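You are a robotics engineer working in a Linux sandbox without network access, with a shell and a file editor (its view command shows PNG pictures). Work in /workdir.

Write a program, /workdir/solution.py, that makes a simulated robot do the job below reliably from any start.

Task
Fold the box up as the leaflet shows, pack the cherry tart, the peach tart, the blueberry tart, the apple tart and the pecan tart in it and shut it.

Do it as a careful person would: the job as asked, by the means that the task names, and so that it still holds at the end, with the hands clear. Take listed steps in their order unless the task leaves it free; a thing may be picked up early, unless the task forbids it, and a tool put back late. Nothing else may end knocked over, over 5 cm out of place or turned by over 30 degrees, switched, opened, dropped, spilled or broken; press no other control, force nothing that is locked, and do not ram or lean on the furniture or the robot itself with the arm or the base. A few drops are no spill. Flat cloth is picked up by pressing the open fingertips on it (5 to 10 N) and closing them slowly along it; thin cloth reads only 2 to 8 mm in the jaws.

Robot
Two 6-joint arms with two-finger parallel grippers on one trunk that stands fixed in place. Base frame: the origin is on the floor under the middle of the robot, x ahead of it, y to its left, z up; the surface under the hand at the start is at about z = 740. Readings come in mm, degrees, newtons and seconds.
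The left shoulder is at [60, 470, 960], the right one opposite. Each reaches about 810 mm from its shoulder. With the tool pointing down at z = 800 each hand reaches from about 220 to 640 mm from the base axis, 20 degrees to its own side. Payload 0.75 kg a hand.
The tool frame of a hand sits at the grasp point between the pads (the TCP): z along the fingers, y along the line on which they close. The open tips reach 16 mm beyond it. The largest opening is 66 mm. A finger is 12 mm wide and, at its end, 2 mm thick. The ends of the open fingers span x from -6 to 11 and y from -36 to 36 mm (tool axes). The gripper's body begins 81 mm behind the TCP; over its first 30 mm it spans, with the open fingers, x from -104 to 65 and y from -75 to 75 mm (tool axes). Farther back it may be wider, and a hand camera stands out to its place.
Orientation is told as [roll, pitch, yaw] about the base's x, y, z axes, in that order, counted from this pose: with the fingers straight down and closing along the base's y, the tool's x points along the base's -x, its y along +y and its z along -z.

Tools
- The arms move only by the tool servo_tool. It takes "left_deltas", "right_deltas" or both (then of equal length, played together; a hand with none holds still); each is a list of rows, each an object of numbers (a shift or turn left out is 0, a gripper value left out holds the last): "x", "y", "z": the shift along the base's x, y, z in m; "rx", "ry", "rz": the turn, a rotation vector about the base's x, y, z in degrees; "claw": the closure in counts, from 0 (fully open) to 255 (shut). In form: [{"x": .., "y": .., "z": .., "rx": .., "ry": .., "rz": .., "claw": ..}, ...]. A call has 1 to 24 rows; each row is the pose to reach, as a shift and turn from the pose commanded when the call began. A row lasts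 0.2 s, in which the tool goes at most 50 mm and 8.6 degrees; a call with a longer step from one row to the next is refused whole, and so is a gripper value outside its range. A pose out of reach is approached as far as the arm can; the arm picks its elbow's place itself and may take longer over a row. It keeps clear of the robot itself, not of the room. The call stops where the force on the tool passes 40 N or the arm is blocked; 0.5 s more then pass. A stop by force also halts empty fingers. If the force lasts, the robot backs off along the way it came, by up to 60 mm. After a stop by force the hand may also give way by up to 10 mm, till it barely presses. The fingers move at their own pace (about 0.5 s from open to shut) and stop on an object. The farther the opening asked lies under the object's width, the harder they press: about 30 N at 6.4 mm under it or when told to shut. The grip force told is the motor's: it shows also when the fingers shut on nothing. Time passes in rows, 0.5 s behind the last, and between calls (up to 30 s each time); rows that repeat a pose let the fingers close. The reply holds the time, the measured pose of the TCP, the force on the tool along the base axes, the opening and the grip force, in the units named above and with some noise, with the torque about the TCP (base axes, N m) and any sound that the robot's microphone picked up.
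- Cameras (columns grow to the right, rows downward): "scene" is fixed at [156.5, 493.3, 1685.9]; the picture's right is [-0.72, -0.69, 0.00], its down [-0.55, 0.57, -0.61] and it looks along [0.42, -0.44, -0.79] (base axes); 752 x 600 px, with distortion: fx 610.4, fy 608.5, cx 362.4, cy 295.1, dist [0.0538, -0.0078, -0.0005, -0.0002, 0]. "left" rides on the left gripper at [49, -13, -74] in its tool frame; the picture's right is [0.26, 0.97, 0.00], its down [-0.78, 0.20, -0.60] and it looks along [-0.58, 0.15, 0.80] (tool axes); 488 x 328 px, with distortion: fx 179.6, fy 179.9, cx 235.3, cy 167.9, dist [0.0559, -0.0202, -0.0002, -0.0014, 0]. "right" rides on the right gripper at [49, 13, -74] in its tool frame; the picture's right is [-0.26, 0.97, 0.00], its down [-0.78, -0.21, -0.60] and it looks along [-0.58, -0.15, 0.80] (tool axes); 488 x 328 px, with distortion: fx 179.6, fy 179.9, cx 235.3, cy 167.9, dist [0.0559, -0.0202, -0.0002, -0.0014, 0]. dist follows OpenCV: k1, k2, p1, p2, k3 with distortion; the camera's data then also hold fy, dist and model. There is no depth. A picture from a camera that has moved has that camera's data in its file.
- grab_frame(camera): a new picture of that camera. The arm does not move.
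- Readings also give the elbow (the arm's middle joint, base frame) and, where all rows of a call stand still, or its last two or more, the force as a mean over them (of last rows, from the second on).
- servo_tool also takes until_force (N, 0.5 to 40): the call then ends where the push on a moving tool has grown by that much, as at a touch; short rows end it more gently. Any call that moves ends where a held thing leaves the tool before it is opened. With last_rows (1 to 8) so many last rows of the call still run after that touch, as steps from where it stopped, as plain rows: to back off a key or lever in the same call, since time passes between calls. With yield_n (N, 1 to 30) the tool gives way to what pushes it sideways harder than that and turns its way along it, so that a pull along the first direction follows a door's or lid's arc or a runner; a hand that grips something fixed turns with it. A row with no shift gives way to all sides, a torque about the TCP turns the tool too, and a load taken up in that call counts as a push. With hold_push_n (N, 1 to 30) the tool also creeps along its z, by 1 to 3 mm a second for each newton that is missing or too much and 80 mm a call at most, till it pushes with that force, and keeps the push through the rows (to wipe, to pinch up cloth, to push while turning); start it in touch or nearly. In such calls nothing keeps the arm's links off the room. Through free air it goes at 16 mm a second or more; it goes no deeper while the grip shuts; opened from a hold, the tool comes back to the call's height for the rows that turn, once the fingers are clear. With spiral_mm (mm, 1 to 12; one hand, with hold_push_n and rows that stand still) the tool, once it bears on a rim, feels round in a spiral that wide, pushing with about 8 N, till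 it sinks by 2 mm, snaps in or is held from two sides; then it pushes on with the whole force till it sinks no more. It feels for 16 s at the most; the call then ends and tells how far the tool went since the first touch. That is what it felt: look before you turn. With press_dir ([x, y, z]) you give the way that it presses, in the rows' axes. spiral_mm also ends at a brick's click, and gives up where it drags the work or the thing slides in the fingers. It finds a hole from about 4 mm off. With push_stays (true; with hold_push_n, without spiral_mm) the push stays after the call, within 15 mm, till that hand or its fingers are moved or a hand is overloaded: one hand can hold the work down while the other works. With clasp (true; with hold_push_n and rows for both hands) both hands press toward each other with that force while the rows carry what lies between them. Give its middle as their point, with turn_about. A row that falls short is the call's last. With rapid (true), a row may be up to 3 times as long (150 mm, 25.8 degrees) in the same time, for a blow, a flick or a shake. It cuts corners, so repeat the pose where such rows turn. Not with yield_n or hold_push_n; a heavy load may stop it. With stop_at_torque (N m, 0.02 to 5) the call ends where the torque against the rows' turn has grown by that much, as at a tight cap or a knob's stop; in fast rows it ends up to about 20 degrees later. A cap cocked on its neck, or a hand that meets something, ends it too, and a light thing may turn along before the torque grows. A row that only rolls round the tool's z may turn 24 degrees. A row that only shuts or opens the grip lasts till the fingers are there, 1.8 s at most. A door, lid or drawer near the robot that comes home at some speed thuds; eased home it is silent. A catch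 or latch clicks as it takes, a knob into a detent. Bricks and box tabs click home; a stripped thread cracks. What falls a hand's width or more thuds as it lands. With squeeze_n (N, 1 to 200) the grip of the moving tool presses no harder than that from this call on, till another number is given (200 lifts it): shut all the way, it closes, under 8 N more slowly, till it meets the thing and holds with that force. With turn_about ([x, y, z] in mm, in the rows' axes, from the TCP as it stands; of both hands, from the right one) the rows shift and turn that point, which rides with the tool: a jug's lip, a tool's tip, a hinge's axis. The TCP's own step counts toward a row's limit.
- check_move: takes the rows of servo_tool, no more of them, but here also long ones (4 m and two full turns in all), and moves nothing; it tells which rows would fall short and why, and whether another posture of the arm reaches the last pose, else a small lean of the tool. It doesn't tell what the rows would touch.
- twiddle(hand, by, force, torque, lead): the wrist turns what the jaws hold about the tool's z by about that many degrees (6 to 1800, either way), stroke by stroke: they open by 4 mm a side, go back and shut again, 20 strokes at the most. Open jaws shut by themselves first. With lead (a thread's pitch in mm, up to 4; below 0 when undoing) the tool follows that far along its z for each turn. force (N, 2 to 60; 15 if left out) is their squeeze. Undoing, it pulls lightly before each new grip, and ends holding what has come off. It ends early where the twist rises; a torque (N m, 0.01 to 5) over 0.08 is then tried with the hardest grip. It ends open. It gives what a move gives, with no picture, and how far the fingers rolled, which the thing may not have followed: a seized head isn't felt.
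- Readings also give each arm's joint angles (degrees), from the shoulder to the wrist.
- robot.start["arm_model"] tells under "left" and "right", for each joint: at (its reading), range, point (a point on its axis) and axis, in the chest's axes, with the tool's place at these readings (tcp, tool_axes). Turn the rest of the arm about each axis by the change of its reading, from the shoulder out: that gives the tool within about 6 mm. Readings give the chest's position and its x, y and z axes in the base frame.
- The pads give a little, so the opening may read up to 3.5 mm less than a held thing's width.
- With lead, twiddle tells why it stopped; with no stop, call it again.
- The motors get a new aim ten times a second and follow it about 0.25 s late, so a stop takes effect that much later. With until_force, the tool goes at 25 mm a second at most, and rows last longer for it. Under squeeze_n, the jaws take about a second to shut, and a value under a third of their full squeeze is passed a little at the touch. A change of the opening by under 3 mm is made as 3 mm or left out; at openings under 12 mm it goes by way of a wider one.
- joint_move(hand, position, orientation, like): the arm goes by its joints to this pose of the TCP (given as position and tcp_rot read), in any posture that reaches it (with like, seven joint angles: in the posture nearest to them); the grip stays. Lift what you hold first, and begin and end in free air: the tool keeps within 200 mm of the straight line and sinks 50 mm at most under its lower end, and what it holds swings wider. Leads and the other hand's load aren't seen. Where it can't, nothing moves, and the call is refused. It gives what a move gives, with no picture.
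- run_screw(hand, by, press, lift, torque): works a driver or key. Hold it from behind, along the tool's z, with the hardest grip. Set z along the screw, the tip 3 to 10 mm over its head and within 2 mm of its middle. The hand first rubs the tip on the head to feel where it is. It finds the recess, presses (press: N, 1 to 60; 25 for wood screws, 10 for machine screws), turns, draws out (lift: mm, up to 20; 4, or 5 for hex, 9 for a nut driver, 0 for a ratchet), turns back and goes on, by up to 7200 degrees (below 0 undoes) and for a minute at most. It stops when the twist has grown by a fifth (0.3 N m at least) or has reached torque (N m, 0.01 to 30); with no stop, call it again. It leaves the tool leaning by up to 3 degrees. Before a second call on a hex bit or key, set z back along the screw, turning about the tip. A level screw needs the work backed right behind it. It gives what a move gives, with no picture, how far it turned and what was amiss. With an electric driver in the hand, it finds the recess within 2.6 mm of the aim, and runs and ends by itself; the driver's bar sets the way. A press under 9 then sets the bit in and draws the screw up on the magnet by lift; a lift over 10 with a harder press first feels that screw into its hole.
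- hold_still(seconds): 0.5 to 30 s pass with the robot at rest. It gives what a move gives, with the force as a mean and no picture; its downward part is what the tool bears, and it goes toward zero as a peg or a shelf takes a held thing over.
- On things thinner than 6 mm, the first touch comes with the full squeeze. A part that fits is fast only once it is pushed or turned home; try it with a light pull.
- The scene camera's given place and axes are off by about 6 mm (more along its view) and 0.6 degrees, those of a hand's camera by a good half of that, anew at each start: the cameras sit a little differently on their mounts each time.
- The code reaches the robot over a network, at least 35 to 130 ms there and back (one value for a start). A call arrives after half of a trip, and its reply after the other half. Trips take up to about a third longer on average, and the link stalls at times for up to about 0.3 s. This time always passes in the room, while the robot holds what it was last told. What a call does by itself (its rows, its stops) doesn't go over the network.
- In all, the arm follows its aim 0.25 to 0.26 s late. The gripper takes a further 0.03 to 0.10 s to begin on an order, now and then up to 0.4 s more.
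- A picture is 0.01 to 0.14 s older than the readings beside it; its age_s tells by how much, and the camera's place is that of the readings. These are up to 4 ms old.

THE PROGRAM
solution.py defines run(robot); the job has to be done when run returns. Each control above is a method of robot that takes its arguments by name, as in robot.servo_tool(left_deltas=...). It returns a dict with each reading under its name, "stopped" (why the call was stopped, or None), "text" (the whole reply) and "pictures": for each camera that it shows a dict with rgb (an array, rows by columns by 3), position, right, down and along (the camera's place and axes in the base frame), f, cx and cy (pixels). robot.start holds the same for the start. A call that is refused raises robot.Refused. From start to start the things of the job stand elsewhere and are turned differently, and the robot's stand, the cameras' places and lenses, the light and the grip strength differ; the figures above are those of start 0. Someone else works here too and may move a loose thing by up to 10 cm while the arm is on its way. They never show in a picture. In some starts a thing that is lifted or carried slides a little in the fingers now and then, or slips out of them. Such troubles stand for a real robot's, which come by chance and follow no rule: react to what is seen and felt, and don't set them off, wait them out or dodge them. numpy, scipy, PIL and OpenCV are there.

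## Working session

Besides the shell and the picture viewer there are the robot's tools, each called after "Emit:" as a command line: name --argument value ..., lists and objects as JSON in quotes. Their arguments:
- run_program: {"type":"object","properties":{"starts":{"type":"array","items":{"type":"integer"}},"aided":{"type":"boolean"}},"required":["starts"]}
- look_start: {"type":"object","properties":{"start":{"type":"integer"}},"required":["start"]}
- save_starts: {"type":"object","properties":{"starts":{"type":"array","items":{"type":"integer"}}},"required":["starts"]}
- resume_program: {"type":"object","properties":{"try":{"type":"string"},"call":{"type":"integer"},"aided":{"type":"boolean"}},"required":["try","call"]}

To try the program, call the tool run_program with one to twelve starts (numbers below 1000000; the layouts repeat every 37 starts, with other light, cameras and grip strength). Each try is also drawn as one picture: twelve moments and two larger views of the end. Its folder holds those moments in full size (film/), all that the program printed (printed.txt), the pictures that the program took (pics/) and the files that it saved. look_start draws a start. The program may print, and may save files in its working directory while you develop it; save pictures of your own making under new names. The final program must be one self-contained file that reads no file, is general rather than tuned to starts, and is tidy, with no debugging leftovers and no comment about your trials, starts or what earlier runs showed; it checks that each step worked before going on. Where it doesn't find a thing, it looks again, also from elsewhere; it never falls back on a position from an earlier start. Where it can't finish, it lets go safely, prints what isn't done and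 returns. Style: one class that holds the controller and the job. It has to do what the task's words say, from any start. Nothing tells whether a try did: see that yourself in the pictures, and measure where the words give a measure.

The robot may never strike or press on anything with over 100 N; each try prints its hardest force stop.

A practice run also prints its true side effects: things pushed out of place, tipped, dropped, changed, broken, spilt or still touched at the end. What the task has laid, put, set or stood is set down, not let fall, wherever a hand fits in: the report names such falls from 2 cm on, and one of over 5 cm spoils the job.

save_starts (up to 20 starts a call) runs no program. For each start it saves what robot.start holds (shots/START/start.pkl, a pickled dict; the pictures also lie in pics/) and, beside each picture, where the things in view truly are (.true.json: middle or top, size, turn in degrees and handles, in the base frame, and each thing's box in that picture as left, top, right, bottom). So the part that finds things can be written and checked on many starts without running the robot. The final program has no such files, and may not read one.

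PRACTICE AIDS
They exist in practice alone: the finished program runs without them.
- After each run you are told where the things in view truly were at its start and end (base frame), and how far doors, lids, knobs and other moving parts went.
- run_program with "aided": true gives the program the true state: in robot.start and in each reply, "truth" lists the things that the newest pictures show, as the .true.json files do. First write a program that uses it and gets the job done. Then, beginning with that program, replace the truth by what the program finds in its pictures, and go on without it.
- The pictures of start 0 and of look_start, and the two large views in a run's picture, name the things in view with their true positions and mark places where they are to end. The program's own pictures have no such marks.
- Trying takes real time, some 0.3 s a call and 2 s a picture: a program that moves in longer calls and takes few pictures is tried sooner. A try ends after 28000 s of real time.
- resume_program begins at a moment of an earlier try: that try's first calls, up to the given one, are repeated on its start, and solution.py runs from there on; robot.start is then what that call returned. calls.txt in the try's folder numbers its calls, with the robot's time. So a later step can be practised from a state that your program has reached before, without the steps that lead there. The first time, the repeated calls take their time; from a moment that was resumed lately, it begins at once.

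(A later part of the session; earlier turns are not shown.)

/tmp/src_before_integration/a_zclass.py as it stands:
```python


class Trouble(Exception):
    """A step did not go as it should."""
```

```bash
cd /workdir; wc -l src/*; cat tools/final.sh; cat tools/mk.sh
```

```text
  186 src/a_head.py
  330 src/a_vision.py
   80 src/a_wtarts.py
   24 src/a_zclass.py
  238 src/b_motion.py
   89 src/d_look.py
  428 src/f_steps.py
   96 src/g_pack.py
   95 src/h_shut.py
   61 src/j_job.py
   90 src/z_dev.py
 1717 total
#!/bin/bash
cd /workdir; { cat src/[a-y]_*.py; printf '\n\ndef run(robot):\n    BoxJob(robot).run()\n'; } > solution.py; python3 -m pyflakes solution.py; python3 -m py_compile solution.py; wc -l solution.py
#!/bin/bash
# mk.sh [dev/state.py ...] : build with the dev harness
cd /workdir; cat src/[a-y]_*.py src/z_dev.py "$@" | sed "s/hand cannot reach its place')/hand cannot reach its place ' + str(asked.round()) + where())/" > solution.py; python3 -m pyflakes solution.py 2>/dev/null | head
```

```bash
cd /workdir; cat src/a_head.py src/a_vision.py
```

```text
"""Fold a mailer box, pack five tarts in it and shut it, with two soft arms.

Lengths are in mm, angles in degrees and forces in N.  The box frame has its origin on the
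table under the middle of the box's floor, y toward the lid and z up.
"""
import re
from contextlib import suppress
from functools import partial
from itertools import product
from types import SimpleNamespace

import cv2
import numpy as np
from scipy.spatial.transform import Rotation


def vec(*values):
    return np.array(values, float)


def unit(v):
    return np.asarray(v, float) / np.linalg.norm(v)


def sin(angle):
    return np.sin(np.radians(angle))


def cos(angle):
    return np.cos(np.radians(angle))


def heading(v):
    return np.degrees(np.arctan2(v[1], v[0]))


def wrap(angle):
    return (angle + 180) % 360 - 180


def turn(rotvec):
    return Rotation.from_rotvec(np.asarray(rotvec, float), degrees=True).as_matrix()


def rotvec(R):
    return Rotation.from_matrix(R).as_rotvec(degrees=True)


def about_y(a):
    return np.array([[cos(a), 0, sin(a)], [0, 1, 0], [-sin(a), 0, cos(a)]])


def about_z(a):
    return np.array([[cos(a), -sin(a), 0], [sin(a), cos(a), 0], [0, 0, 1]])


def facing(azimuth, tilt, roll):
    """Tool axes for fingers that point toward an azimuth, tilted from straight down.

    With roll 0 the jaws close level and the camera is underneath; with roll 90 or -90 the
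    finger on that side of the tool's y is the lower one."""
    return about_z(azimuth) @ about_y(-tilt) @ DOWN @ about_z(-roll)


X, Y, Z = np.eye(3)
DOWN = np.diag([-1.0, 1.0, -1.0])
TABLE = 740.0

# The arms: waist, shoulder, elbow, forearm roll, wrist pitch, wrist roll.
HANDS = ('left', 'right')
SIDE = {'left': 1.0, 'right': -1.0}
JOINT_MIN = vec(-175, -104, 2, -175, -105, -175)
JOINT_MAX = vec(175, 70, 178, 175, 126, 175)
STIFFNESS = vec(0.75, 4.6, 3.96, 1.36, 0.65, 0.18)  # N m per degree
UPPER_ARM, FOREARM, WRIST = vec(59.55, 0, 300), 300.0, 199.75
WIDE = 66.0
TIP = (3, 0, 16)  # a point of the fingers: tool x, finger (-1, 1, or 0 for between them), tool z
GRASP = (3, 0, 0)
HULL = vec((3, -35, 16), (3, 35, 16), (0, -75, -81), (0, 75, -81), (-104, 0, -81), (65, 0, -81))  # of a hand


def chain(hand, q):
    """The TCP's pose, and a point and the axis of each joint."""
    s = SIDE[hand]
    shoulder = vec(60, 470 * s, 960)
    waist = about_z(-s * q[0])
    upper = waist @ about_y(q[1])
    elbow = shoulder + upper @ UPPER_ARM
    fore = upper @ about_y(q[2])
    wrist = elbow + FOREARM * fore[:, 2]
    rolled = fore @ about_z(-s * q[3])
    R = rolled @ about_y(q[4]) @ about_z(-s * q[5])
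    points = np.array([shoulder, shoulder, elbow, wrist, wrist, wrist])
    axes = np.array([-s * Z, waist[:, 1], waist[:, 1], -s * fore[:, 2], rolled[:, 1], -s * R[:, 2]])
    return wrist + WRIST * R[:, 2], R, points, axes


def forward(hand, q):
    return chain(hand, q)[:2]


def inverse(hand, p, R, near=None):
    """Joint angles for a TCP pose, with the wrist as near as may be to a given posture."""
    s = SIDE[hand]
    w = p - WRIST * R[:, 2] - vec(60, 470 * s, 960)
    upper, kink = np.linalg.norm(UPPER_ARM), heading(UPPER_ARM[::-2])
    bend = np.degrees(np.arccos(np.clip((w @ w - upper ** 2 - FOREARM ** 2) / (2 * upper * FOREARM), -1, 1)))
    lean = heading((w[2], np.hypot(w[0], w[1]))) - heading((upper + FOREARM * cos(bend), FOREARM * sin(bend)))
    M = (about_z(heading(w)) @ about_y(lean + bend)).T @ R
    pitch = np.degrees(np.arccos(np.clip(M[2, 2], -1, 1)))
    postures = [vec(-s * heading(w), lean - kink, bend + kink, -s * heading(k * M[:2, 2]), k * pitch,
                    -s * heading((-k * M[2, 0], k * M[2, 1]))) for k in (1, -1)]
    if near is None:
        return postures[0]
    return min((near + wrap(q - near) for q in postures), key=lambda q: np.abs(q - near).sum())


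def slack(hand, q):
    """How far each joint sags under gravity, and how far its friction holds it back."""
    p, R, points, axes = chain(hand, q)

    def lever(joint, point):
        return np.cross(point - points[joint], -Z) @ axes[joint] / 1000

    bracket = points[3] - 100 * R[:, 0]
    load = 2.41 * lever(1, points[2]) + 1.18 * lever(1, points[3]) + 0.53 * lever(1, p)
    sag = vec(0, 0.15 + load, 0.3, 2.9 * lever(3, p) + 1.8 * lever(3, bracket),
              1.15 * lever(4, p) + 0.78 * lever(4, bracket), 0)
    return sag, vec(0.18, 0.58 + 0.5 * abs(load), 0.45, 0.2, 0.25, 0.25)


def ease(hand, points, R):
    """By how many degrees fingertips at some places leave the joints within range, and elbow and wrist bent."""
    q = np.array([inverse(hand, point - R @ TIP, R) for point in points])
    return min((q - JOINT_MIN).min(), (JOINT_MAX - q).min(), q[:, 4].min() / 2 - 4, q[:, 2].min() / 2 - 12)


def easy_axes(hand, points, tilts):
    """Axes for level jaws, with the first of some tilts that gets a hand to some places at ease."""
    outward = heading(np.mean(points, axis=0) - vec(60, 470 * SIDE[hand], 0))
    choices = [facing(outward - SIDE[hand] * inward, tilt, 0) for tilt in tilts for inward in (0, 30, 60, 90)]
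    return max(choices, key=lambda R: min(ease(hand, points, R), 4))


# The blank: each panel's parent, the outward normal and the place of its crease, and its outline.
CARD = 3.0


def mirrored(half):
    return half + [(-x, y) for x, y in half[::-1]]


PANELS = {
    'floor': (None, None, 0, mirrored([(91.5, -96.5), (91.5, 96.5)])),
    'front': ('floor', -Y, 96.5, mirrored([(92.9, -145.5), (92.9, -96.5)])),
    'top': ('front', -Y, 144.3, mirrored([(89.2, -151.3), (89.2, -144.3)])),
    'inner': ('top', -Y, 151.3, mirrored([(86, -196.8), (89.2, -151.3)])),
    'back': ('floor', Y, 96.5, mirrored([(92, 96.5), (92, 146)])),
    'lid': ('back', Y, 145, mirrored([(88, 145), (88, 328)])),
    'flap': ('lid', Y, 328, mirrored([(82.6, 328), (70.8, 368.5)])),
}
for sign in (-1, 1):
    for kind, parent, normal, crease, outline in (
            ('side', 'floor', sign * X, 91.5, [(91.5, -94.2), (139.8, -94.2), (139.8, 94.2), (91.5, 94.2)]),
            ('front ear', ('side', sign), -Y, 93.5,
             [(95.3, -152.2), (128.4, -152.2), (138, -133.2), (138, -93.5), (95.3, -93.5)]),
            ('back ear', ('side', sign), Y, 93.5,
             [(95, 93.5), (138, 93.5), (138, 129.9), (128.2, 149.6), (95, 149.6)]),
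            ('wing', 'lid', sign * X, 86.5, [(86.5, 152), (99, 157.5), (110, 168), (120, 181), (127.5, 196),
                                             (127.5, 306.5), (86.5, 320.7)])):
        PANELS[kind, sign] = (parent, normal, crease, [(sign * x, y) for x, y in outline[::sign]])


def folded(panel, angles):
    """Rotation and shift that take a panel from its place in the flat blank to its folded place."""
    parent, normal, crease, _ = PANELS[panel]
    if parent is None:
        return np.eye(3), np.zeros(3)
    R, shift = folded(parent, angles)
    fold, pivot = turn(np.cross(normal, Z) * angles.get(panel, 0)), normal * crease + Z * CARD / 2
    return R @ fold, shift + R @ (pivot - fold @ pivot)


def on_panel(panel, angles, x, y, z=CARD / 2):
    R, shift = folded(panel, angles)
    return R @ vec(x, y, z) + shift


# ---- Seeing the box: its model's edges are matched with the pictures' ----

def solid(panel, outline, top=CARD, white=True):
    """A convex piece of the blank: its planes, which of them are white, and points along its edges."""
    corners = np.c_[outline, np.zeros(len(outline))]
    creases = [PANELS[other][1:3] for other in PANELS if other != 'floor' and panel in (other, PANELS[other][0])]
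    planes, points = [(*Z, top, white), (*-Z, 0, white)], []
    for a, b in zip(corners, np.roll(corners, -1, 0)):
        along, count = unit(b - a), int(np.linalg.norm(b - a) / 5)
        normal = np.cross(along, Z) * np.sign(np.cross(along, Z) @ (a - corners.mean(0)))
        planes.append((*normal, normal @ a, any(abs((a + b) / 2 @ n - at) < 1.7 for n, at in creases)))
        points += [(*a + (b - a) * (i + 0.5) / count + z * Z, *along) for i in range(count) for z in (0, CARD)]
    return list(PANELS).index(panel), np.array(planes), np.array(points)


SOLIDS = [solid(panel, PANELS[panel][3]) for panel in PANELS]
for sign in (-1, 1):
    SOLIDS += [solid('inner', vec((33.7, -196.7), (34.5, -199.8), (67, -199.8), (67.8, -196.7)) * (sign, 1)),
               solid('floor', vec((32, -91.2), (32, -86.9), (68.8, -86.9), (68.8, -91.2)) * (sign, 1), 3.05, False)]
SAMPLES = np.vstack([points for _, _, points in SOLIDS])
OWNERS = np.concatenate([np.full(len(points), owner) for owner, _, points in SOLIDS])
DIRECTIONS = 12


def arm_cover(data, joints):
    """Where the arms' links show in a picture."""
    cover = np.zeros(data['rgb'].shape[:2], np.uint8)
    for hand, q in joints.items():
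        _, R, (shoulder, _, elbow, wrist, _, _), _ = chain(hand, q)
        kink = shoulder + about_z(-SIDE[hand] * q[0]) @ about_y(q[1]) @ (UPPER_ARM * Z)
        ends = np.array([shoulder, kink, elbow, wrist, wrist + 110 * R[:, 2]]) - data['position']
        balls = np.linspace(ends[:-1], ends[1:], 20).reshape(-1, 3) @ vec(data['right'], data['down'], data['along']).T
        for x, y, z in balls[balls[:, 2] > 100]:
            scale = data['f'] / z
            cv2.circle(cover, (int(data['cx'] + x * scale), int(data['cy'] + y * scale)), int(40 * scale), 1, -1)
    return cover


def picture(camera, data, joints):
    """A picture with its lens, and for each direction how plainly white card gives way to brown."""
    rgb = data['rgb'].astype(np.float32)
    red, blue = (cv2.GaussianBlur(rgb[..., channel], (0, 0), 0.7) + 6 for channel in (0, 2))
    hue = cv2.GaussianBlur(np.log(red / blue), (0, 0), 1.0)
    fall, browning = (np.dstack([cv2.Sobel(image, -1, 1, 0), cv2.Sobel(image, -1, 0, 1)]) / 8
                      for image in (-blue, hue))
    steepness = np.linalg.norm(fall, axis=2) + 1e-6
    fall /= steepness[..., None]
    strength = steepness / cv2.GaussianBlur(blue, (0, 0), 4) * np.clip((fall * browning).sum(2) / 0.025, 0, 1) / 0.08
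    edges = np.array([strength * np.maximum(fall @ np.float32((cos(a), sin(a))), 0) ** 6
                      for a in np.arange(DIRECTIONS) * 360 / DIRECTIONS])
    light = rgb.max(2) / np.percentile(rgb.max(2), 90)
    dark = (light < 0.25) | (light < 0.42) & (hue < np.median(hue[light > 0.9]) + 0.12)
    robot = cv2.dilate(cv2.morphologyEx(dark.astype(np.uint8), cv2.MORPH_OPEN, np.ones((7, 7))), np.ones((5, 5)))
    if camera not in HANDS:
        robot |= arm_cover(data, joints)
    clear = np.pad(robot[2:-2, 2:-2] == 0, 2)
    lens = np.array([[data['f'], 0, data['cx']], [0, data['fy'], data['cy']], [0, 0, 1]])
    return SimpleNamespace(camera=camera, q=joints.get(camera), rgb=rgb, edges=edges * clear, clear=clear, lens=lens,
                           distortion=vec(*data['dist']), widened={})


def camera_pose(shot, belief):
    """A camera's place and axes in the base frame."""
    p, R = (np.zeros(3), np.eye(3)) if shot.q is None else forward(shot.camera, shot.q + belief['bias', shot.camera])
    mount = belief['mount', shot.camera]
    return p + R @ mount[:3], R @ belief['axes', shot.camera] @ turn(mount[3:])


def project(shot, belief, points):
    """The pixels of points in the base frame; far outside the picture for what lies behind."""
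    eye, axes = camera_pose(shot, belief)
    x, y, z = np.moveaxis((points - eye) @ axes, -1, 0)
    x, y = x / np.maximum(z, 1e-3), y / np.maximum(z, 1e-3)
    k1, k2, p1, p2, _ = shot.distortion
    r2 = np.minimum(x * x + y * y, 3.2)
    grow = 1 + r2 * (k1 + k2 * r2)
    return np.stack([x * grow + 2 * p1 * x * y + p2 * (r2 + 2 * x * x),
                     y * grow + 2 * p2 * x * y + p1 * (r2 + 2 * y * y)], -1) * np.diag(shot.lens)[:2] + shot.lens[:2, 2]


def at_pixels(image, pixels, *layer):
    """An image's values at the nearest pixels; those outside get the border's."""
    column, row = np.moveaxis(np.clip(pixels + 0.5, 0, vec(*image.shape[:-3:-1]) - 1).astype(int), -1, 0)
    return image[(*layer, row, column)]


def in_base(box, points):
    return points @ about_z(box[2]).T + vec(*box[:2], TABLE)


def placed(belief):
    """The rotation and the shift of every panel."""
    return tuple(map(np.array, zip(*(folded(panel, belief) for panel in PANELS))))


def edge_ends(placing, chosen, signs=1):
    """Points on the box's edges and their neighbours 1 mm along them, in the box frame."""
    R, shift = placing[0][OWNERS[chosen]], placing[1][OWNERS[chosen]]
    points = np.einsum('nij,nj->ni', R, SAMPLES[chosen, :3]) + shift
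    return np.array([points, points + (np.einsum('nij,nj->in', R, SAMPLES[chosen, 3:]) * signs).T])


def cast(eye, rays, placing):
    """How far rays get before they meet the box, and whether they meet it where it is white."""
    depth, white = np.full(len(rays), np.inf), np.zeros(len(rays), bool)
    for owner, planes, _ in SOLIDS:
        normals = planes[:, :3] @ placing[0][owner].T
        rate = normals @ rays.T + 1e-12
        reach = (planes[:, 3] + normals @ (placing[1][owner] - eye))[:, None] / rate
        entries = np.where(rate < 0, reach, -np.inf)
        entry = entries.max(0)
        met = (entry > 0) & (entry < depth) & (entry < np.where(rate > 0, reach, np.inf).min(0))
        depth[met], white[met] = entry[met], planes[entries[:, met].argmax(0), 4]
    return depth, white


def expected_edges(shot, belief, chosen=None):
    """The samples at which a camera should see white meet brown, and which way round."""
    chosen = np.arange(len(SAMPLES)) if chosen is None else chosen
    placing, box = placed(belief), belief['box']
    eye = (camera_pose(shot, belief)[0] - vec(*box[:2], TABLE)) @ about_z(box[2])
    points, ahead = edge_ends(placing, chosen)
    distance = np.linalg.norm(points - eye, axis=1)
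    rays = (points - eye) / distance[:, None]
    across = np.cross(rays, ahead - points)
    across *= 0.6 / shot.lens[0, 0] / (np.linalg.norm(across, axis=1, keepdims=True) + 1e-9)
    depth, white = (a.reshape(2, -1) for a in cast(eye, np.vstack([rays - across, rays + across]), placing))
    seen = (white[0] != white[1]) & (depth.min(0) > distance - 6)
    return chosen[seen], np.where(white[0], 1, -1)[seen]


def edge_pixels(shot, belief, ends):
    """Where edges show, their normals toward the brown side, the nearest direction, and their weights."""
    pixels, ahead = project(shot, belief, ends)
    along = ahead - pixels
    length = np.linalg.norm(along, axis=-1) + 1e-9
    normals = along[..., ::-1] * (-1, 1) / length[..., None]
    direction = np.rint(heading(np.moveaxis(normals, -1, 0)) * DIRECTIONS / 360).astype(int) % DIRECTIONS
    return pixels, normals, direction, np.minimum(length, 1) * at_pixels(shot.clear, pixels)


def support(shot, belief, ends, leeway):
    """How well a picture bears edges out, given some mm of leeway."""
    distance = np.linalg.norm(camera_pose(shot, belief)[0] - in_base(belief['box'], np.zeros(3)))
    leeway = int(np.ceil(leeway * shot.lens[0, 0] / max(distance, 180)))
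    if leeway not in shot.widened:
        disc = cv2.getStructuringElement(cv2.MORPH_ELLIPSE, (2 * leeway + 1,) * 2)
        shot.widened[leeway] = np.array([cv2.GaussianBlur(cv2.dilate(np.minimum(layer, 1), disc), (0, 0), leeway / 2)
                                         for layer in shot.edges])
    pixels, _, direction, weights = edge_pixels(shot, belief, ends)
    return np.sum(weights * (at_pixels(shot.widened[leeway], pixels, direction) - 0.3), axis=-1)


def hangs_from(panel, panels):
    """Whether a panel is one of some panels or hangs from one of them."""
    return panel is not None and (panel in panels or hangs_from(PANELS[panel][0], panels))


def carried_by(panels):
    """Which samples move with some panels."""
    return np.array([hangs_from(panel, panels) for panel in PANELS])[OWNERS]


def search_place(shots, belief, reach, swing, step, doubtful=()):
    """The box's place, out of a grid round the believed one, that the pictures bear out best."""
    shifts = np.arange(-(reach // step), reach // step + 1) * step
    shifts = np.array([(x, y, 0) for x in shifts for y in shifts])
    turns = np.arange(-(swing * 3 // step), swing * 3 // step + 1) * step / 3
    scores = np.zeros((len(turns), len(shifts)))
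    sure = np.flatnonzero(~carried_by(doubtful))
    for shot in shots:
        chosen, signs = expected_edges(shot, belief, sure)
        every = len(chosen) // 150 + 1
        ends = edge_ends(placed(belief), chosen[::every], signs[::every])
        for row, yaw in zip(scores, turns):
            trials = in_base(belief['box'] + yaw * Z, ends)[:, None] + shifts[:, None]
            row += every * support(shot, belief, trials, 0.7 * step)
    row, column = np.unravel_index(scores.argmax(), scores.shape)
    return {**belief, 'box': belief['box'] + shifts[column] + turns[row] * Z}, scores.max()


def search_angles(shots, belief, grid, leeway):
    """The angles of some panels, out of a grid, that the pictures bear out best."""
    samples = np.flatnonzero(carried_by(grid))[::3]

    def score(trial):
        return sum(support(shot, trial, in_base(trial['box'], edge_ends(
            placed(trial), *expected_edges(shot, trial, samples))), leeway) for shot in shots)

    return max(({**belief, **dict(zip(grid, angles))} for angles in product(*grid.values())), key=score)


def match(shot, belief, reach):
    """For each edge that should show, the best edge in the picture within some pixels of it."""
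    chosen, signs = expected_edges(shot, belief)
    ends = in_base(belief['box'], edge_ends(placed(belief), chosen, signs))
    pixels, normals, direction, weights = edge_pixels(shot, belief, ends)
    steps = np.arange(-reach, reach + 0.1, 0.5)
    lines = (pixels[:, None] + normals[:, None] * steps[:, None]).astype(np.float32)
    profiles = np.zeros(lines.shape[:2])
    for layer in np.unique(direction):
        own = lines[direction == layer]
        profiles[direction == layer] = cv2.remap(shot.edges[layer], own[..., 0], own[..., 1], cv2.INTER_CUBIC)
    before, peaks, after = profiles[:, :-2], profiles[:, 1:-1], profiles[:, 2:]
    merit = np.minimum(peaks, 1) * (peaks >= before) * (peaks > after) * (1 - 0.6 * (steps[1:-1] / reach) ** 2)
    best = np.arange(len(merit)), merit.argmax(1)
    bend = np.minimum(before[best] - 2 * peaks[best] + after[best], -1e-6)
    offsets = steps[best[1] + 1] + np.clip((before[best] - after[best]) / bend / 4, -0.5, 0.5)
    kept = weights > 0
    return SimpleNamespace(shot=shot, chosen=chosen[kept], signs=signs[kept], normals=normals[kept],
                           targets=(pixels + normals * offsets[:, None])[kept], weights=weights[kept],
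                           found=(merit[best] > 0.25)[kept])


def misses(seen, belief, placing):
    points = in_base(belief['box'], edge_ends(placing, seen.chosen)[0])
    return np.sum((project(seen.shot, belief, points) - seen.targets) * seen.normals, axis=1)


def adjust(matches, belief, prior, spreads, noise, rounds=2):
    """Robust least squares on the entries of a belief that have a spread.  Also tells their errors."""
    widths = np.hstack(list(spreads.values()))
    cuts = np.cumsum([np.size(spread) for spread in spreads.values()])[:-1]
    x, x0 = (np.hstack([source[key] for key in spreads]) for source in (belief, prior))
    weights = np.concatenate([seen.weights * seen.found for seen in matches])

    def entries(x):
        return {key: part if len(part) > 1 else part[0] for key, part in zip(spreads, np.split(x, cuts))}

    def residuals(x):
        trial = {**belief, **entries(x)}
        placing = placed(trial)
        return np.concatenate([misses(seen, trial, placing) for seen in matches])

    for _ in range(rounds):
        r = residuals(x)
        J = np.array([residuals(x + 0.01 * step) - r for step in np.eye(len(x))]) / 0.01
        change = np.zeros(len(x))
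        for _ in range(5):
            trust = weights / (noise ** 2 + (r + change @ J) ** 2) / 4
            information = (J * trust) @ J.T + np.diag(widths ** -2.0)
            change = -np.linalg.solve(information, J @ (trust * r) + (x - x0) / widths ** 2)
        x = x + change
    return {**belief, **entries(x)}, entries(np.sqrt(np.diag(np.linalg.inv(information))))


def refine(shots, belief, prior, spreads, reaches=(6, 4, 2.5)):
    """Match and adjust in turns.  Tells the belief, its errors and the last matches."""
    for reach in reaches:
        matches = [match(shot, belief, reach) for shot in shots]
        belief, errors = adjust(matches, belief, prior, spreads, reach / 4, 1)
    return belief, errors, matches


def agreement(matches, belief, panels=('floor',)):
    """How much edge that moves with some panels lies where it should in the pictures, and how much should show."""
    placing, counted = placed(belief), carried_by(panels)
    shown = [seen.weights * counted[seen.chosen] for seen in matches]
    good = [seen.found & (np.abs(misses(seen, belief, placing)) < 1.5) for seen in matches]
    return sum(map(np.dot, shown, good)), sum(map(np.sum, shown))


def guesses(shots, prior, panels):
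    """Beliefs to start a fit from, ever farther from what was believed before."""
    belief, _ = search_place(shots, prior, 15, 5, 3, panels)
    yield belief
    if panels:
        yield nudged(shots, belief, panels)
    belief, _ = search_place(shots, prior, 120, 40, 8, panels)
    for panel in panels:
        linked = [other for other in panels if hangs_from(other, [panel])][:2]
        belief = search_angles(shots, belief, {other: np.arange(-40.0, 121, 10) for other in linked}, 7)
    yield nudged(shots, belief, panels)


def nudged(shots, belief, panels):
    for panel in panels:
        belief = search_angles(shots, belief, {panel: belief[panel] + vec(0, -4, 4, -8, 8, -12, 12, -16, 16)}, 3)
    return belief


def track(shots, prior, panels):
    """What new pictures tell of the box's place and of some panels, and the share of its edges that agree."""
    spreads = {panel: 10 if panel in panels else 2 for panel in PANELS if panel in panels or prior[panel]}
    spreads['box'] = vec(10, 10, 4)
    for shot in shots:
        spreads.update({('bias', shot.camera): vec(0.05, 0.08, 0.1, 0.1, 0.15, 0.2)} if shot.camera in HANDS else
                       {('mount', shot.camera): vec(1, 1, 1, 0.05, 0.05, 0.05)})
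    best, best_share = prior, -1
    for number, guess in enumerate(guesses(shots, prior, panels)):
        belief, errors, matches = refine(shots, guess, guess, spreads, (8, 6, 4, 2.5))
        good, shown = agreement(matches, belief)
        share = good / max(shown, 50) * (errors['box'].max() < 4 and max(belief['front'], belief['back']) < 105)
        for panel in panels:
            good, shown = agreement(matches, belief, [panel])
            share -= max(0.8 - good / max(shown, 15), 0) / 2 / len(panels)
        if share > best_share + 0.03:
            best, best_share = belief, share
        if best_share > 0.8 and (number or not panels):
            break
    return best, best_share


def calibrate(shots, nominal, central):
    """Fit the flat blank, the arms' errors and the cameras' mounts to pictures from many places.

    Also tells how many of the pictures disagree with the result."""
    prior, _ = max((search_place([shot], nominal, 225, 180, 15) for shot in central), key=lambda found: found[1])
    matches = []
    for shot in shots:
        belief, _ = search_place([shot], prior, 60, 12, 8)
        spreads = {'box': vec(30, 30, 10), ('mount', shot.camera): vec(5, 5, 5, 1, 1, 1)}
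        if shot.camera in HANDS:
            spreads['bias', shot.camera] = vec(1, 1, 1, 1, 1, 6)
        belief, _, seen = refine([shot], belief, belief, spreads, (10, 7, 5, 3, 2.5))
        good, shown = agreement(seen, belief)
        if good > max(60, 0.7 * shown):
            matches += seen
    if not matches:
        return prior, len(shots)
    spreads = {'box': vec(30, 30, 10), ('mount', 'scene'): vec(8, 8, 8, 1, 1, 1)}
    for hand in HANDS:
        spreads['bias', hand], spreads['mount', hand] = vec(0.6, 0.6, 0.8, 1.5, 1.5, 6), vec(2.5, 2.5, 4, 0.4, 0.4, 0.4)
    belief = prior
    for noise in (20, 5, 1.5):
        belief, _ = adjust(matches, belief, prior, spreads, noise, 1)
    belief, _, matches = refine(shots, belief, prior, spreads, (4, 2.5))
    return belief, sum(good < 0.6 * shown - 20 for good, shown in (agreement([seen], belief) for seen in matches))
```

```bash
cd /workdir; cat src/a_wtarts.py src/a_zclass.py src/d_look.py
```

```text
# ---- Seeing the tarts: a disc of filling in a ring of crust ----

FILLINGS = {'cherry': (112, 38, 38), 'peach': (195, 122, 42), 'blueberry': (50, 42, 56),
            'apple': (178, 152, 72), 'pecan': (85, 58, 43)}
CRUST, GROUND = (160, 120, 68), (140, 115, 80)
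DISC, FACE = 20.5, 8.0  # the filling's radius, and its height over the tart's middle
SEEN_DISC = {**dict.fromkeys(FILLINGS, 20.3), 'peach': 21.3}  # the radius at which its edge shows
ON_BOARD, ON_TABLE, IN_BOX = TABLE + 20, TABLE + 10, TABLE + 10 + CARD  # heights of a tart's middle


def tint(rgb):
    red, green, blue = np.moveaxis(np.log(np.maximum(rgb, 0) + 8), -1, 0)
    return np.float32([3 * (green - red), 1.5 * (blue - green), 0.6 * green])


def tint_at(shot, belief, points):
    return tint(cv2.remap(shot.rgb, project(shot, belief, points).astype(np.float32), None, cv2.INTER_LINEAR))


def measure_tart(shot, belief, name, middle):
    """Fit a circle to a filling near a place.

    Tells the share of the circle that shows, the tart's middle at the height given, and its middle
    as its apparent size has it."""
    contrast = tint(vec(*CRUST)) - tint(vec(*FILLINGS[name]))
    spokes = np.array([(cos(a), sin(a), 0) for a in range(0, 360, 9)])
    design, circle = spokes + Z, vec(0, 0, DISC)
    for reach in (9, 5, 3):
        radii = np.r_[np.arange(7, 17), circle[2] + np.arange(-reach - 1.5, reach + 1.6, 0.5)]
        points = middle + vec(*circle[:2], FACE) + spokes[:, None] * radii[:, None]
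        crust = np.tensordot(contrast / (contrast @ contrast), tint_at(shot, belief, points), 1)
        crust = cv2.GaussianBlur(np.clip(crust[:, 10:] - np.median(crust[:, :10]), -0.2, 0.75), (5, 1), 0)
        rise = crust[:, 6:] - crust[:, :-6]
        lengths, plain = radii[13:-3][rise.argmax(1)] + spokes @ circle, rise.max(1) > 0.25
        for _ in range(5):
            trust = design.T * plain / (1 + ((lengths - design @ circle) / (reach / 3)) ** 2)
            circle += np.linalg.solve(trust @ design + np.eye(3) / 10, trust @ (lengths - design @ circle))
    eye, face = camera_pose(shot, belief)[0], middle + vec(*circle[:2], FACE)
    share = np.mean(plain & (np.abs(lengths - design @ circle) < 1.6)) * (abs(circle[2] - DISC) < 4.5)
    return share, face - FACE * Z, eye + (face - eye) * SEEN_DISC[name] / circle[2] - FACE * Z


def sight_tarts(shot, belief, middle, reach):
    """Each place within a square where a picture shows a filling: a score, the kind and the tart's middle."""
    steps = np.arange(-reach - 30, reach + 30, 2.5)
    grid = middle + np.stack(np.meshgrid(steps, steps, 0.0, indexing='ij'), -1)[:, :, 0]
    r = np.hypot(*np.mgrid[-11:12, -11:12]) * 2.5
    weight = np.float32((r < 29) * np.where(r < 16, 0.4, 1))
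    weight /= weight.sum()

    def mean(image, factor=1.0):
        return cv2.filter2D(image, -1, weight * factor)

    layers, sightings = tint_at(shot, belief, grid + FACE * Z), []
    variance = np.maximum(sum(mean(layer ** 2) - mean(layer) ** 2 for layer in layers), 0)
    for name, filling in FILLINGS.items():
        model = tint(np.dstack([np.interp(r, DISC + vec(-1, 2, 4, 6), channel)
                                for channel in zip(filling, CRUST, CRUST, GROUND)]))
        model -= np.sum(model * weight, axis=(1, 2), keepdims=True)
        expected = np.sum(model ** 2 * weight)
        likeness = sum(map(mean, layers, model)) / np.sqrt(expected * (variance + expected / 10))
        peaks = (likeness > 0.35) & (likeness == cv2.dilate(likeness, np.ones((15, 15))))
        for score, place in zip(likeness[peaks], grid[peaks]):
            share, place, _ = measure_tart(shot, belief, name, place)
            if share > 0.65:
                sightings.append((score + share, name, place))
    return sightings


def name_tarts(sightings, names):
    """Give each name to one of the places sighted, by the look of the filling where that is possible."""
    found = {}
    for by_look in (True, False):
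        for _, kind, place in sorted(sightings, key=lambda sighting: -sighting[0]):
            free = [name for name in names if name not in found and (name == kind or not by_look)]
            if free and all(np.linalg.norm(place - other) > 40 for other in found.values()):
                found[free[0]] = place
    return found


# Views for a left hand, mirrored for the right: x and y looked at, azimuth, tilt, roll, distance.
TART_VIEWS = ((330, 450, 0, 5, 0, 320), (300, 350, 0, -25, 0, 280), (350, 550, 0, -25, 0, 280),
              (550, 700, -90, -25, 0, 300), (480, 450, 0, 12, 0, 320))
FURTHER_VIEWS = ((550, 500, -90, -25, 0, 280), (200, 630, 0, -25, 0, 280), (250, 250, 90, -25, 0, 300))
BOX_VIEWS = ((370, 170, 0, 5, 0, 320), (400, 120, -90, 35, 0, 170), (340, 150, -90, 50, 90, 150),
             (470, 160, -90, 10, 90, 100), (430, 170, -45, 20, -30, 130))
SLOTS = vec((0, 0), (-39, -50), (39, -50), (-39, 50), (39, 50))
HELD = (3, 0, 13)  # where a tart's middle is between the fingers


class BoxJob:
    """The controller and the job."""

    def __init__(self, robot):
        self.robot = robot
        self.state = robot.start
        self.set_frame(0, 0, 0)
        self.angles = {panel: 0.0 for panel in PANELS}
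        self.arms = {hand: SimpleNamespace(bias=np.zeros(6), opening=WIDE) for hand in HANDS}
        self.front, self.back, self.near, self.lane = 'left', 'right', 1, 0
        self.calibration, self.served, self.tarts, self.packed = self.given_mounts(), [], {}, {}
        self.clicked = False

    # ---- Looking ----

    def belief(self):
        return {**self.calibration, **self.angles, 'box': self.box}

    def shoot(self, camera):
        data = self.robot.grab_frame(camera=camera)['pictures'][camera]
        return picture(camera, data, {hand: self.joints(hand) for hand in HANDS})

    def given_mounts(self):
        """How the cameras are mounted by the robot's own account."""
        mounts = {('bias', hand): np.zeros(6) for hand in HANDS}
        for camera, data in self.state['pictures'].items():
            p, R = self.pose(camera) if camera in HANDS else (np.zeros(3), np.eye(3))
            axes = Rotation.from_matrix(vec(data['right'], data['down'], data['along']).T).as_matrix()
            mounts['axes', camera], mounts['mount', camera] = R.T @ axes, vec(*(data['position'] - p) @ R, 0, 0, 0)
        return mounts

    def view(self, x, y, azimuth, tilt, roll, distance):
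        """Take a picture with each hand, from places that mirror each other."""
        for hand, side in SIDE.items():
            R = facing(azimuth * side, tilt, roll * side)
            point = self.to_box(vec(x, y * side, TABLE) - distance * R[:, 2])
            self.travel(hand, point, self.axes.T @ R, GRASP, WIDE, height=point[2])
        self.wait(0.5)
        return [self.shoot(hand) for hand in HANDS]

    def tour(self, views):
        """Take pictures from several views, and one with the fixed camera."""
        return [shot for view in views for shot in self.view(*view)] + [self.shoot('scene')]

    def survey(self):
        """Find the flat blank and the tarts, and learn from the blank how arms and cameras truly stand."""
        sides, shots = self.tour(TART_VIEWS), self.tour(BOX_VIEWS)
        belief, misfits = calibrate(shots, {**self.belief(), 'box': vec(400, 0, 180)}, shots[:2] + shots[-1:])
        self.expect(misfits < 2, 'the pictures of the blank do not agree')
        self.calibration = {key: belief[key] for key in self.calibration}
        self.set_frame(*belief['box'])
        for hand in HANDS:
            self.arms[hand].bias = belief['bias', hand]
            self.stay(hand)
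        self.near = 1 if cos(self.box[2]) < 0 else -1
        self.front, self.back = HANDS[::self.near]
        self.spot_tarts(sides)
        self.served = list(self.tarts.values())

    def glance(self, hand, *panels, leniency=0.0):
        """Find the box and the angles of some panels from where a hand stands.  Tells if they were plain."""
        belief, share = track([self.shoot(hand), self.shoot('scene')], self.belief(), panels)
        if share + leniency < (0.62 if panels else 0.55):
            return False
        self.set_frame(*belief['box'])
        self.angles = {panel: belief[panel] for panel in PANELS}
        return True

    def headroom(self):
        """A height at which the fingers pass over all of the box."""
        return max(edge_ends(placed(self.angles), slice(None))[0, :, 2].max() + 45, 130)

    def inspect(self, hand, *panels):
        """Look at the box from above, and from other places while a doubt remains."""
        end, height = self.end_of(hand), self.headroom()
        x, y, z = edge_ends(placed(self.angles), carried_by(panels or ['floor']))[0].mean(0)
        self.let_up(hand)
        for number, (tilt, skew, least) in enumerate(((12, 30, 90), (25, 0, 90), (45, 15, 140), (35, 45, 180))):
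            R = self.lengthwise(hand, tilt, upright=False, skew=skew)
            spot = vec(np.clip(x, -50, 50), y, z) - R[:, 2] * (height - z) / cos(tilt)
            spot[1] = end * max(end * spot[1], least)
            if ease(hand, [self.to_base(spot)], self.axes @ R) > 2:
                self.travel(hand, spot, R, opening=WIDE, height=height)
                if self.glance(hand, *panels, leniency=0.035 * number):
                    return
        raise RuntimeError('the box cannot be made out')

    def look(self, hand, *panels):
        if not self.glance(hand, *panels):
            self.inspect(hand, *panels)

    def spot_tarts(self, shots):
        """Note the tarts that some pictures show on either side of the table, outside the box."""
        sightings = [sighting for shot in shots for hand, side in SIDE.items() if shot.camera in (hand, 'scene')
                     for sighting in sight_tarts(shot, self.belief(), vec(500, 300 * side, ON_BOARD), 400)
                     if np.abs(self.to_box(sighting[2])[:2]).max() > 95]
        self.tarts = name_tarts(sightings, [name for name in FILLINGS if name not in self.packed])

    def expect(self, condition, complaint):
        if not condition:
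            raise RuntimeError(complaint)
```

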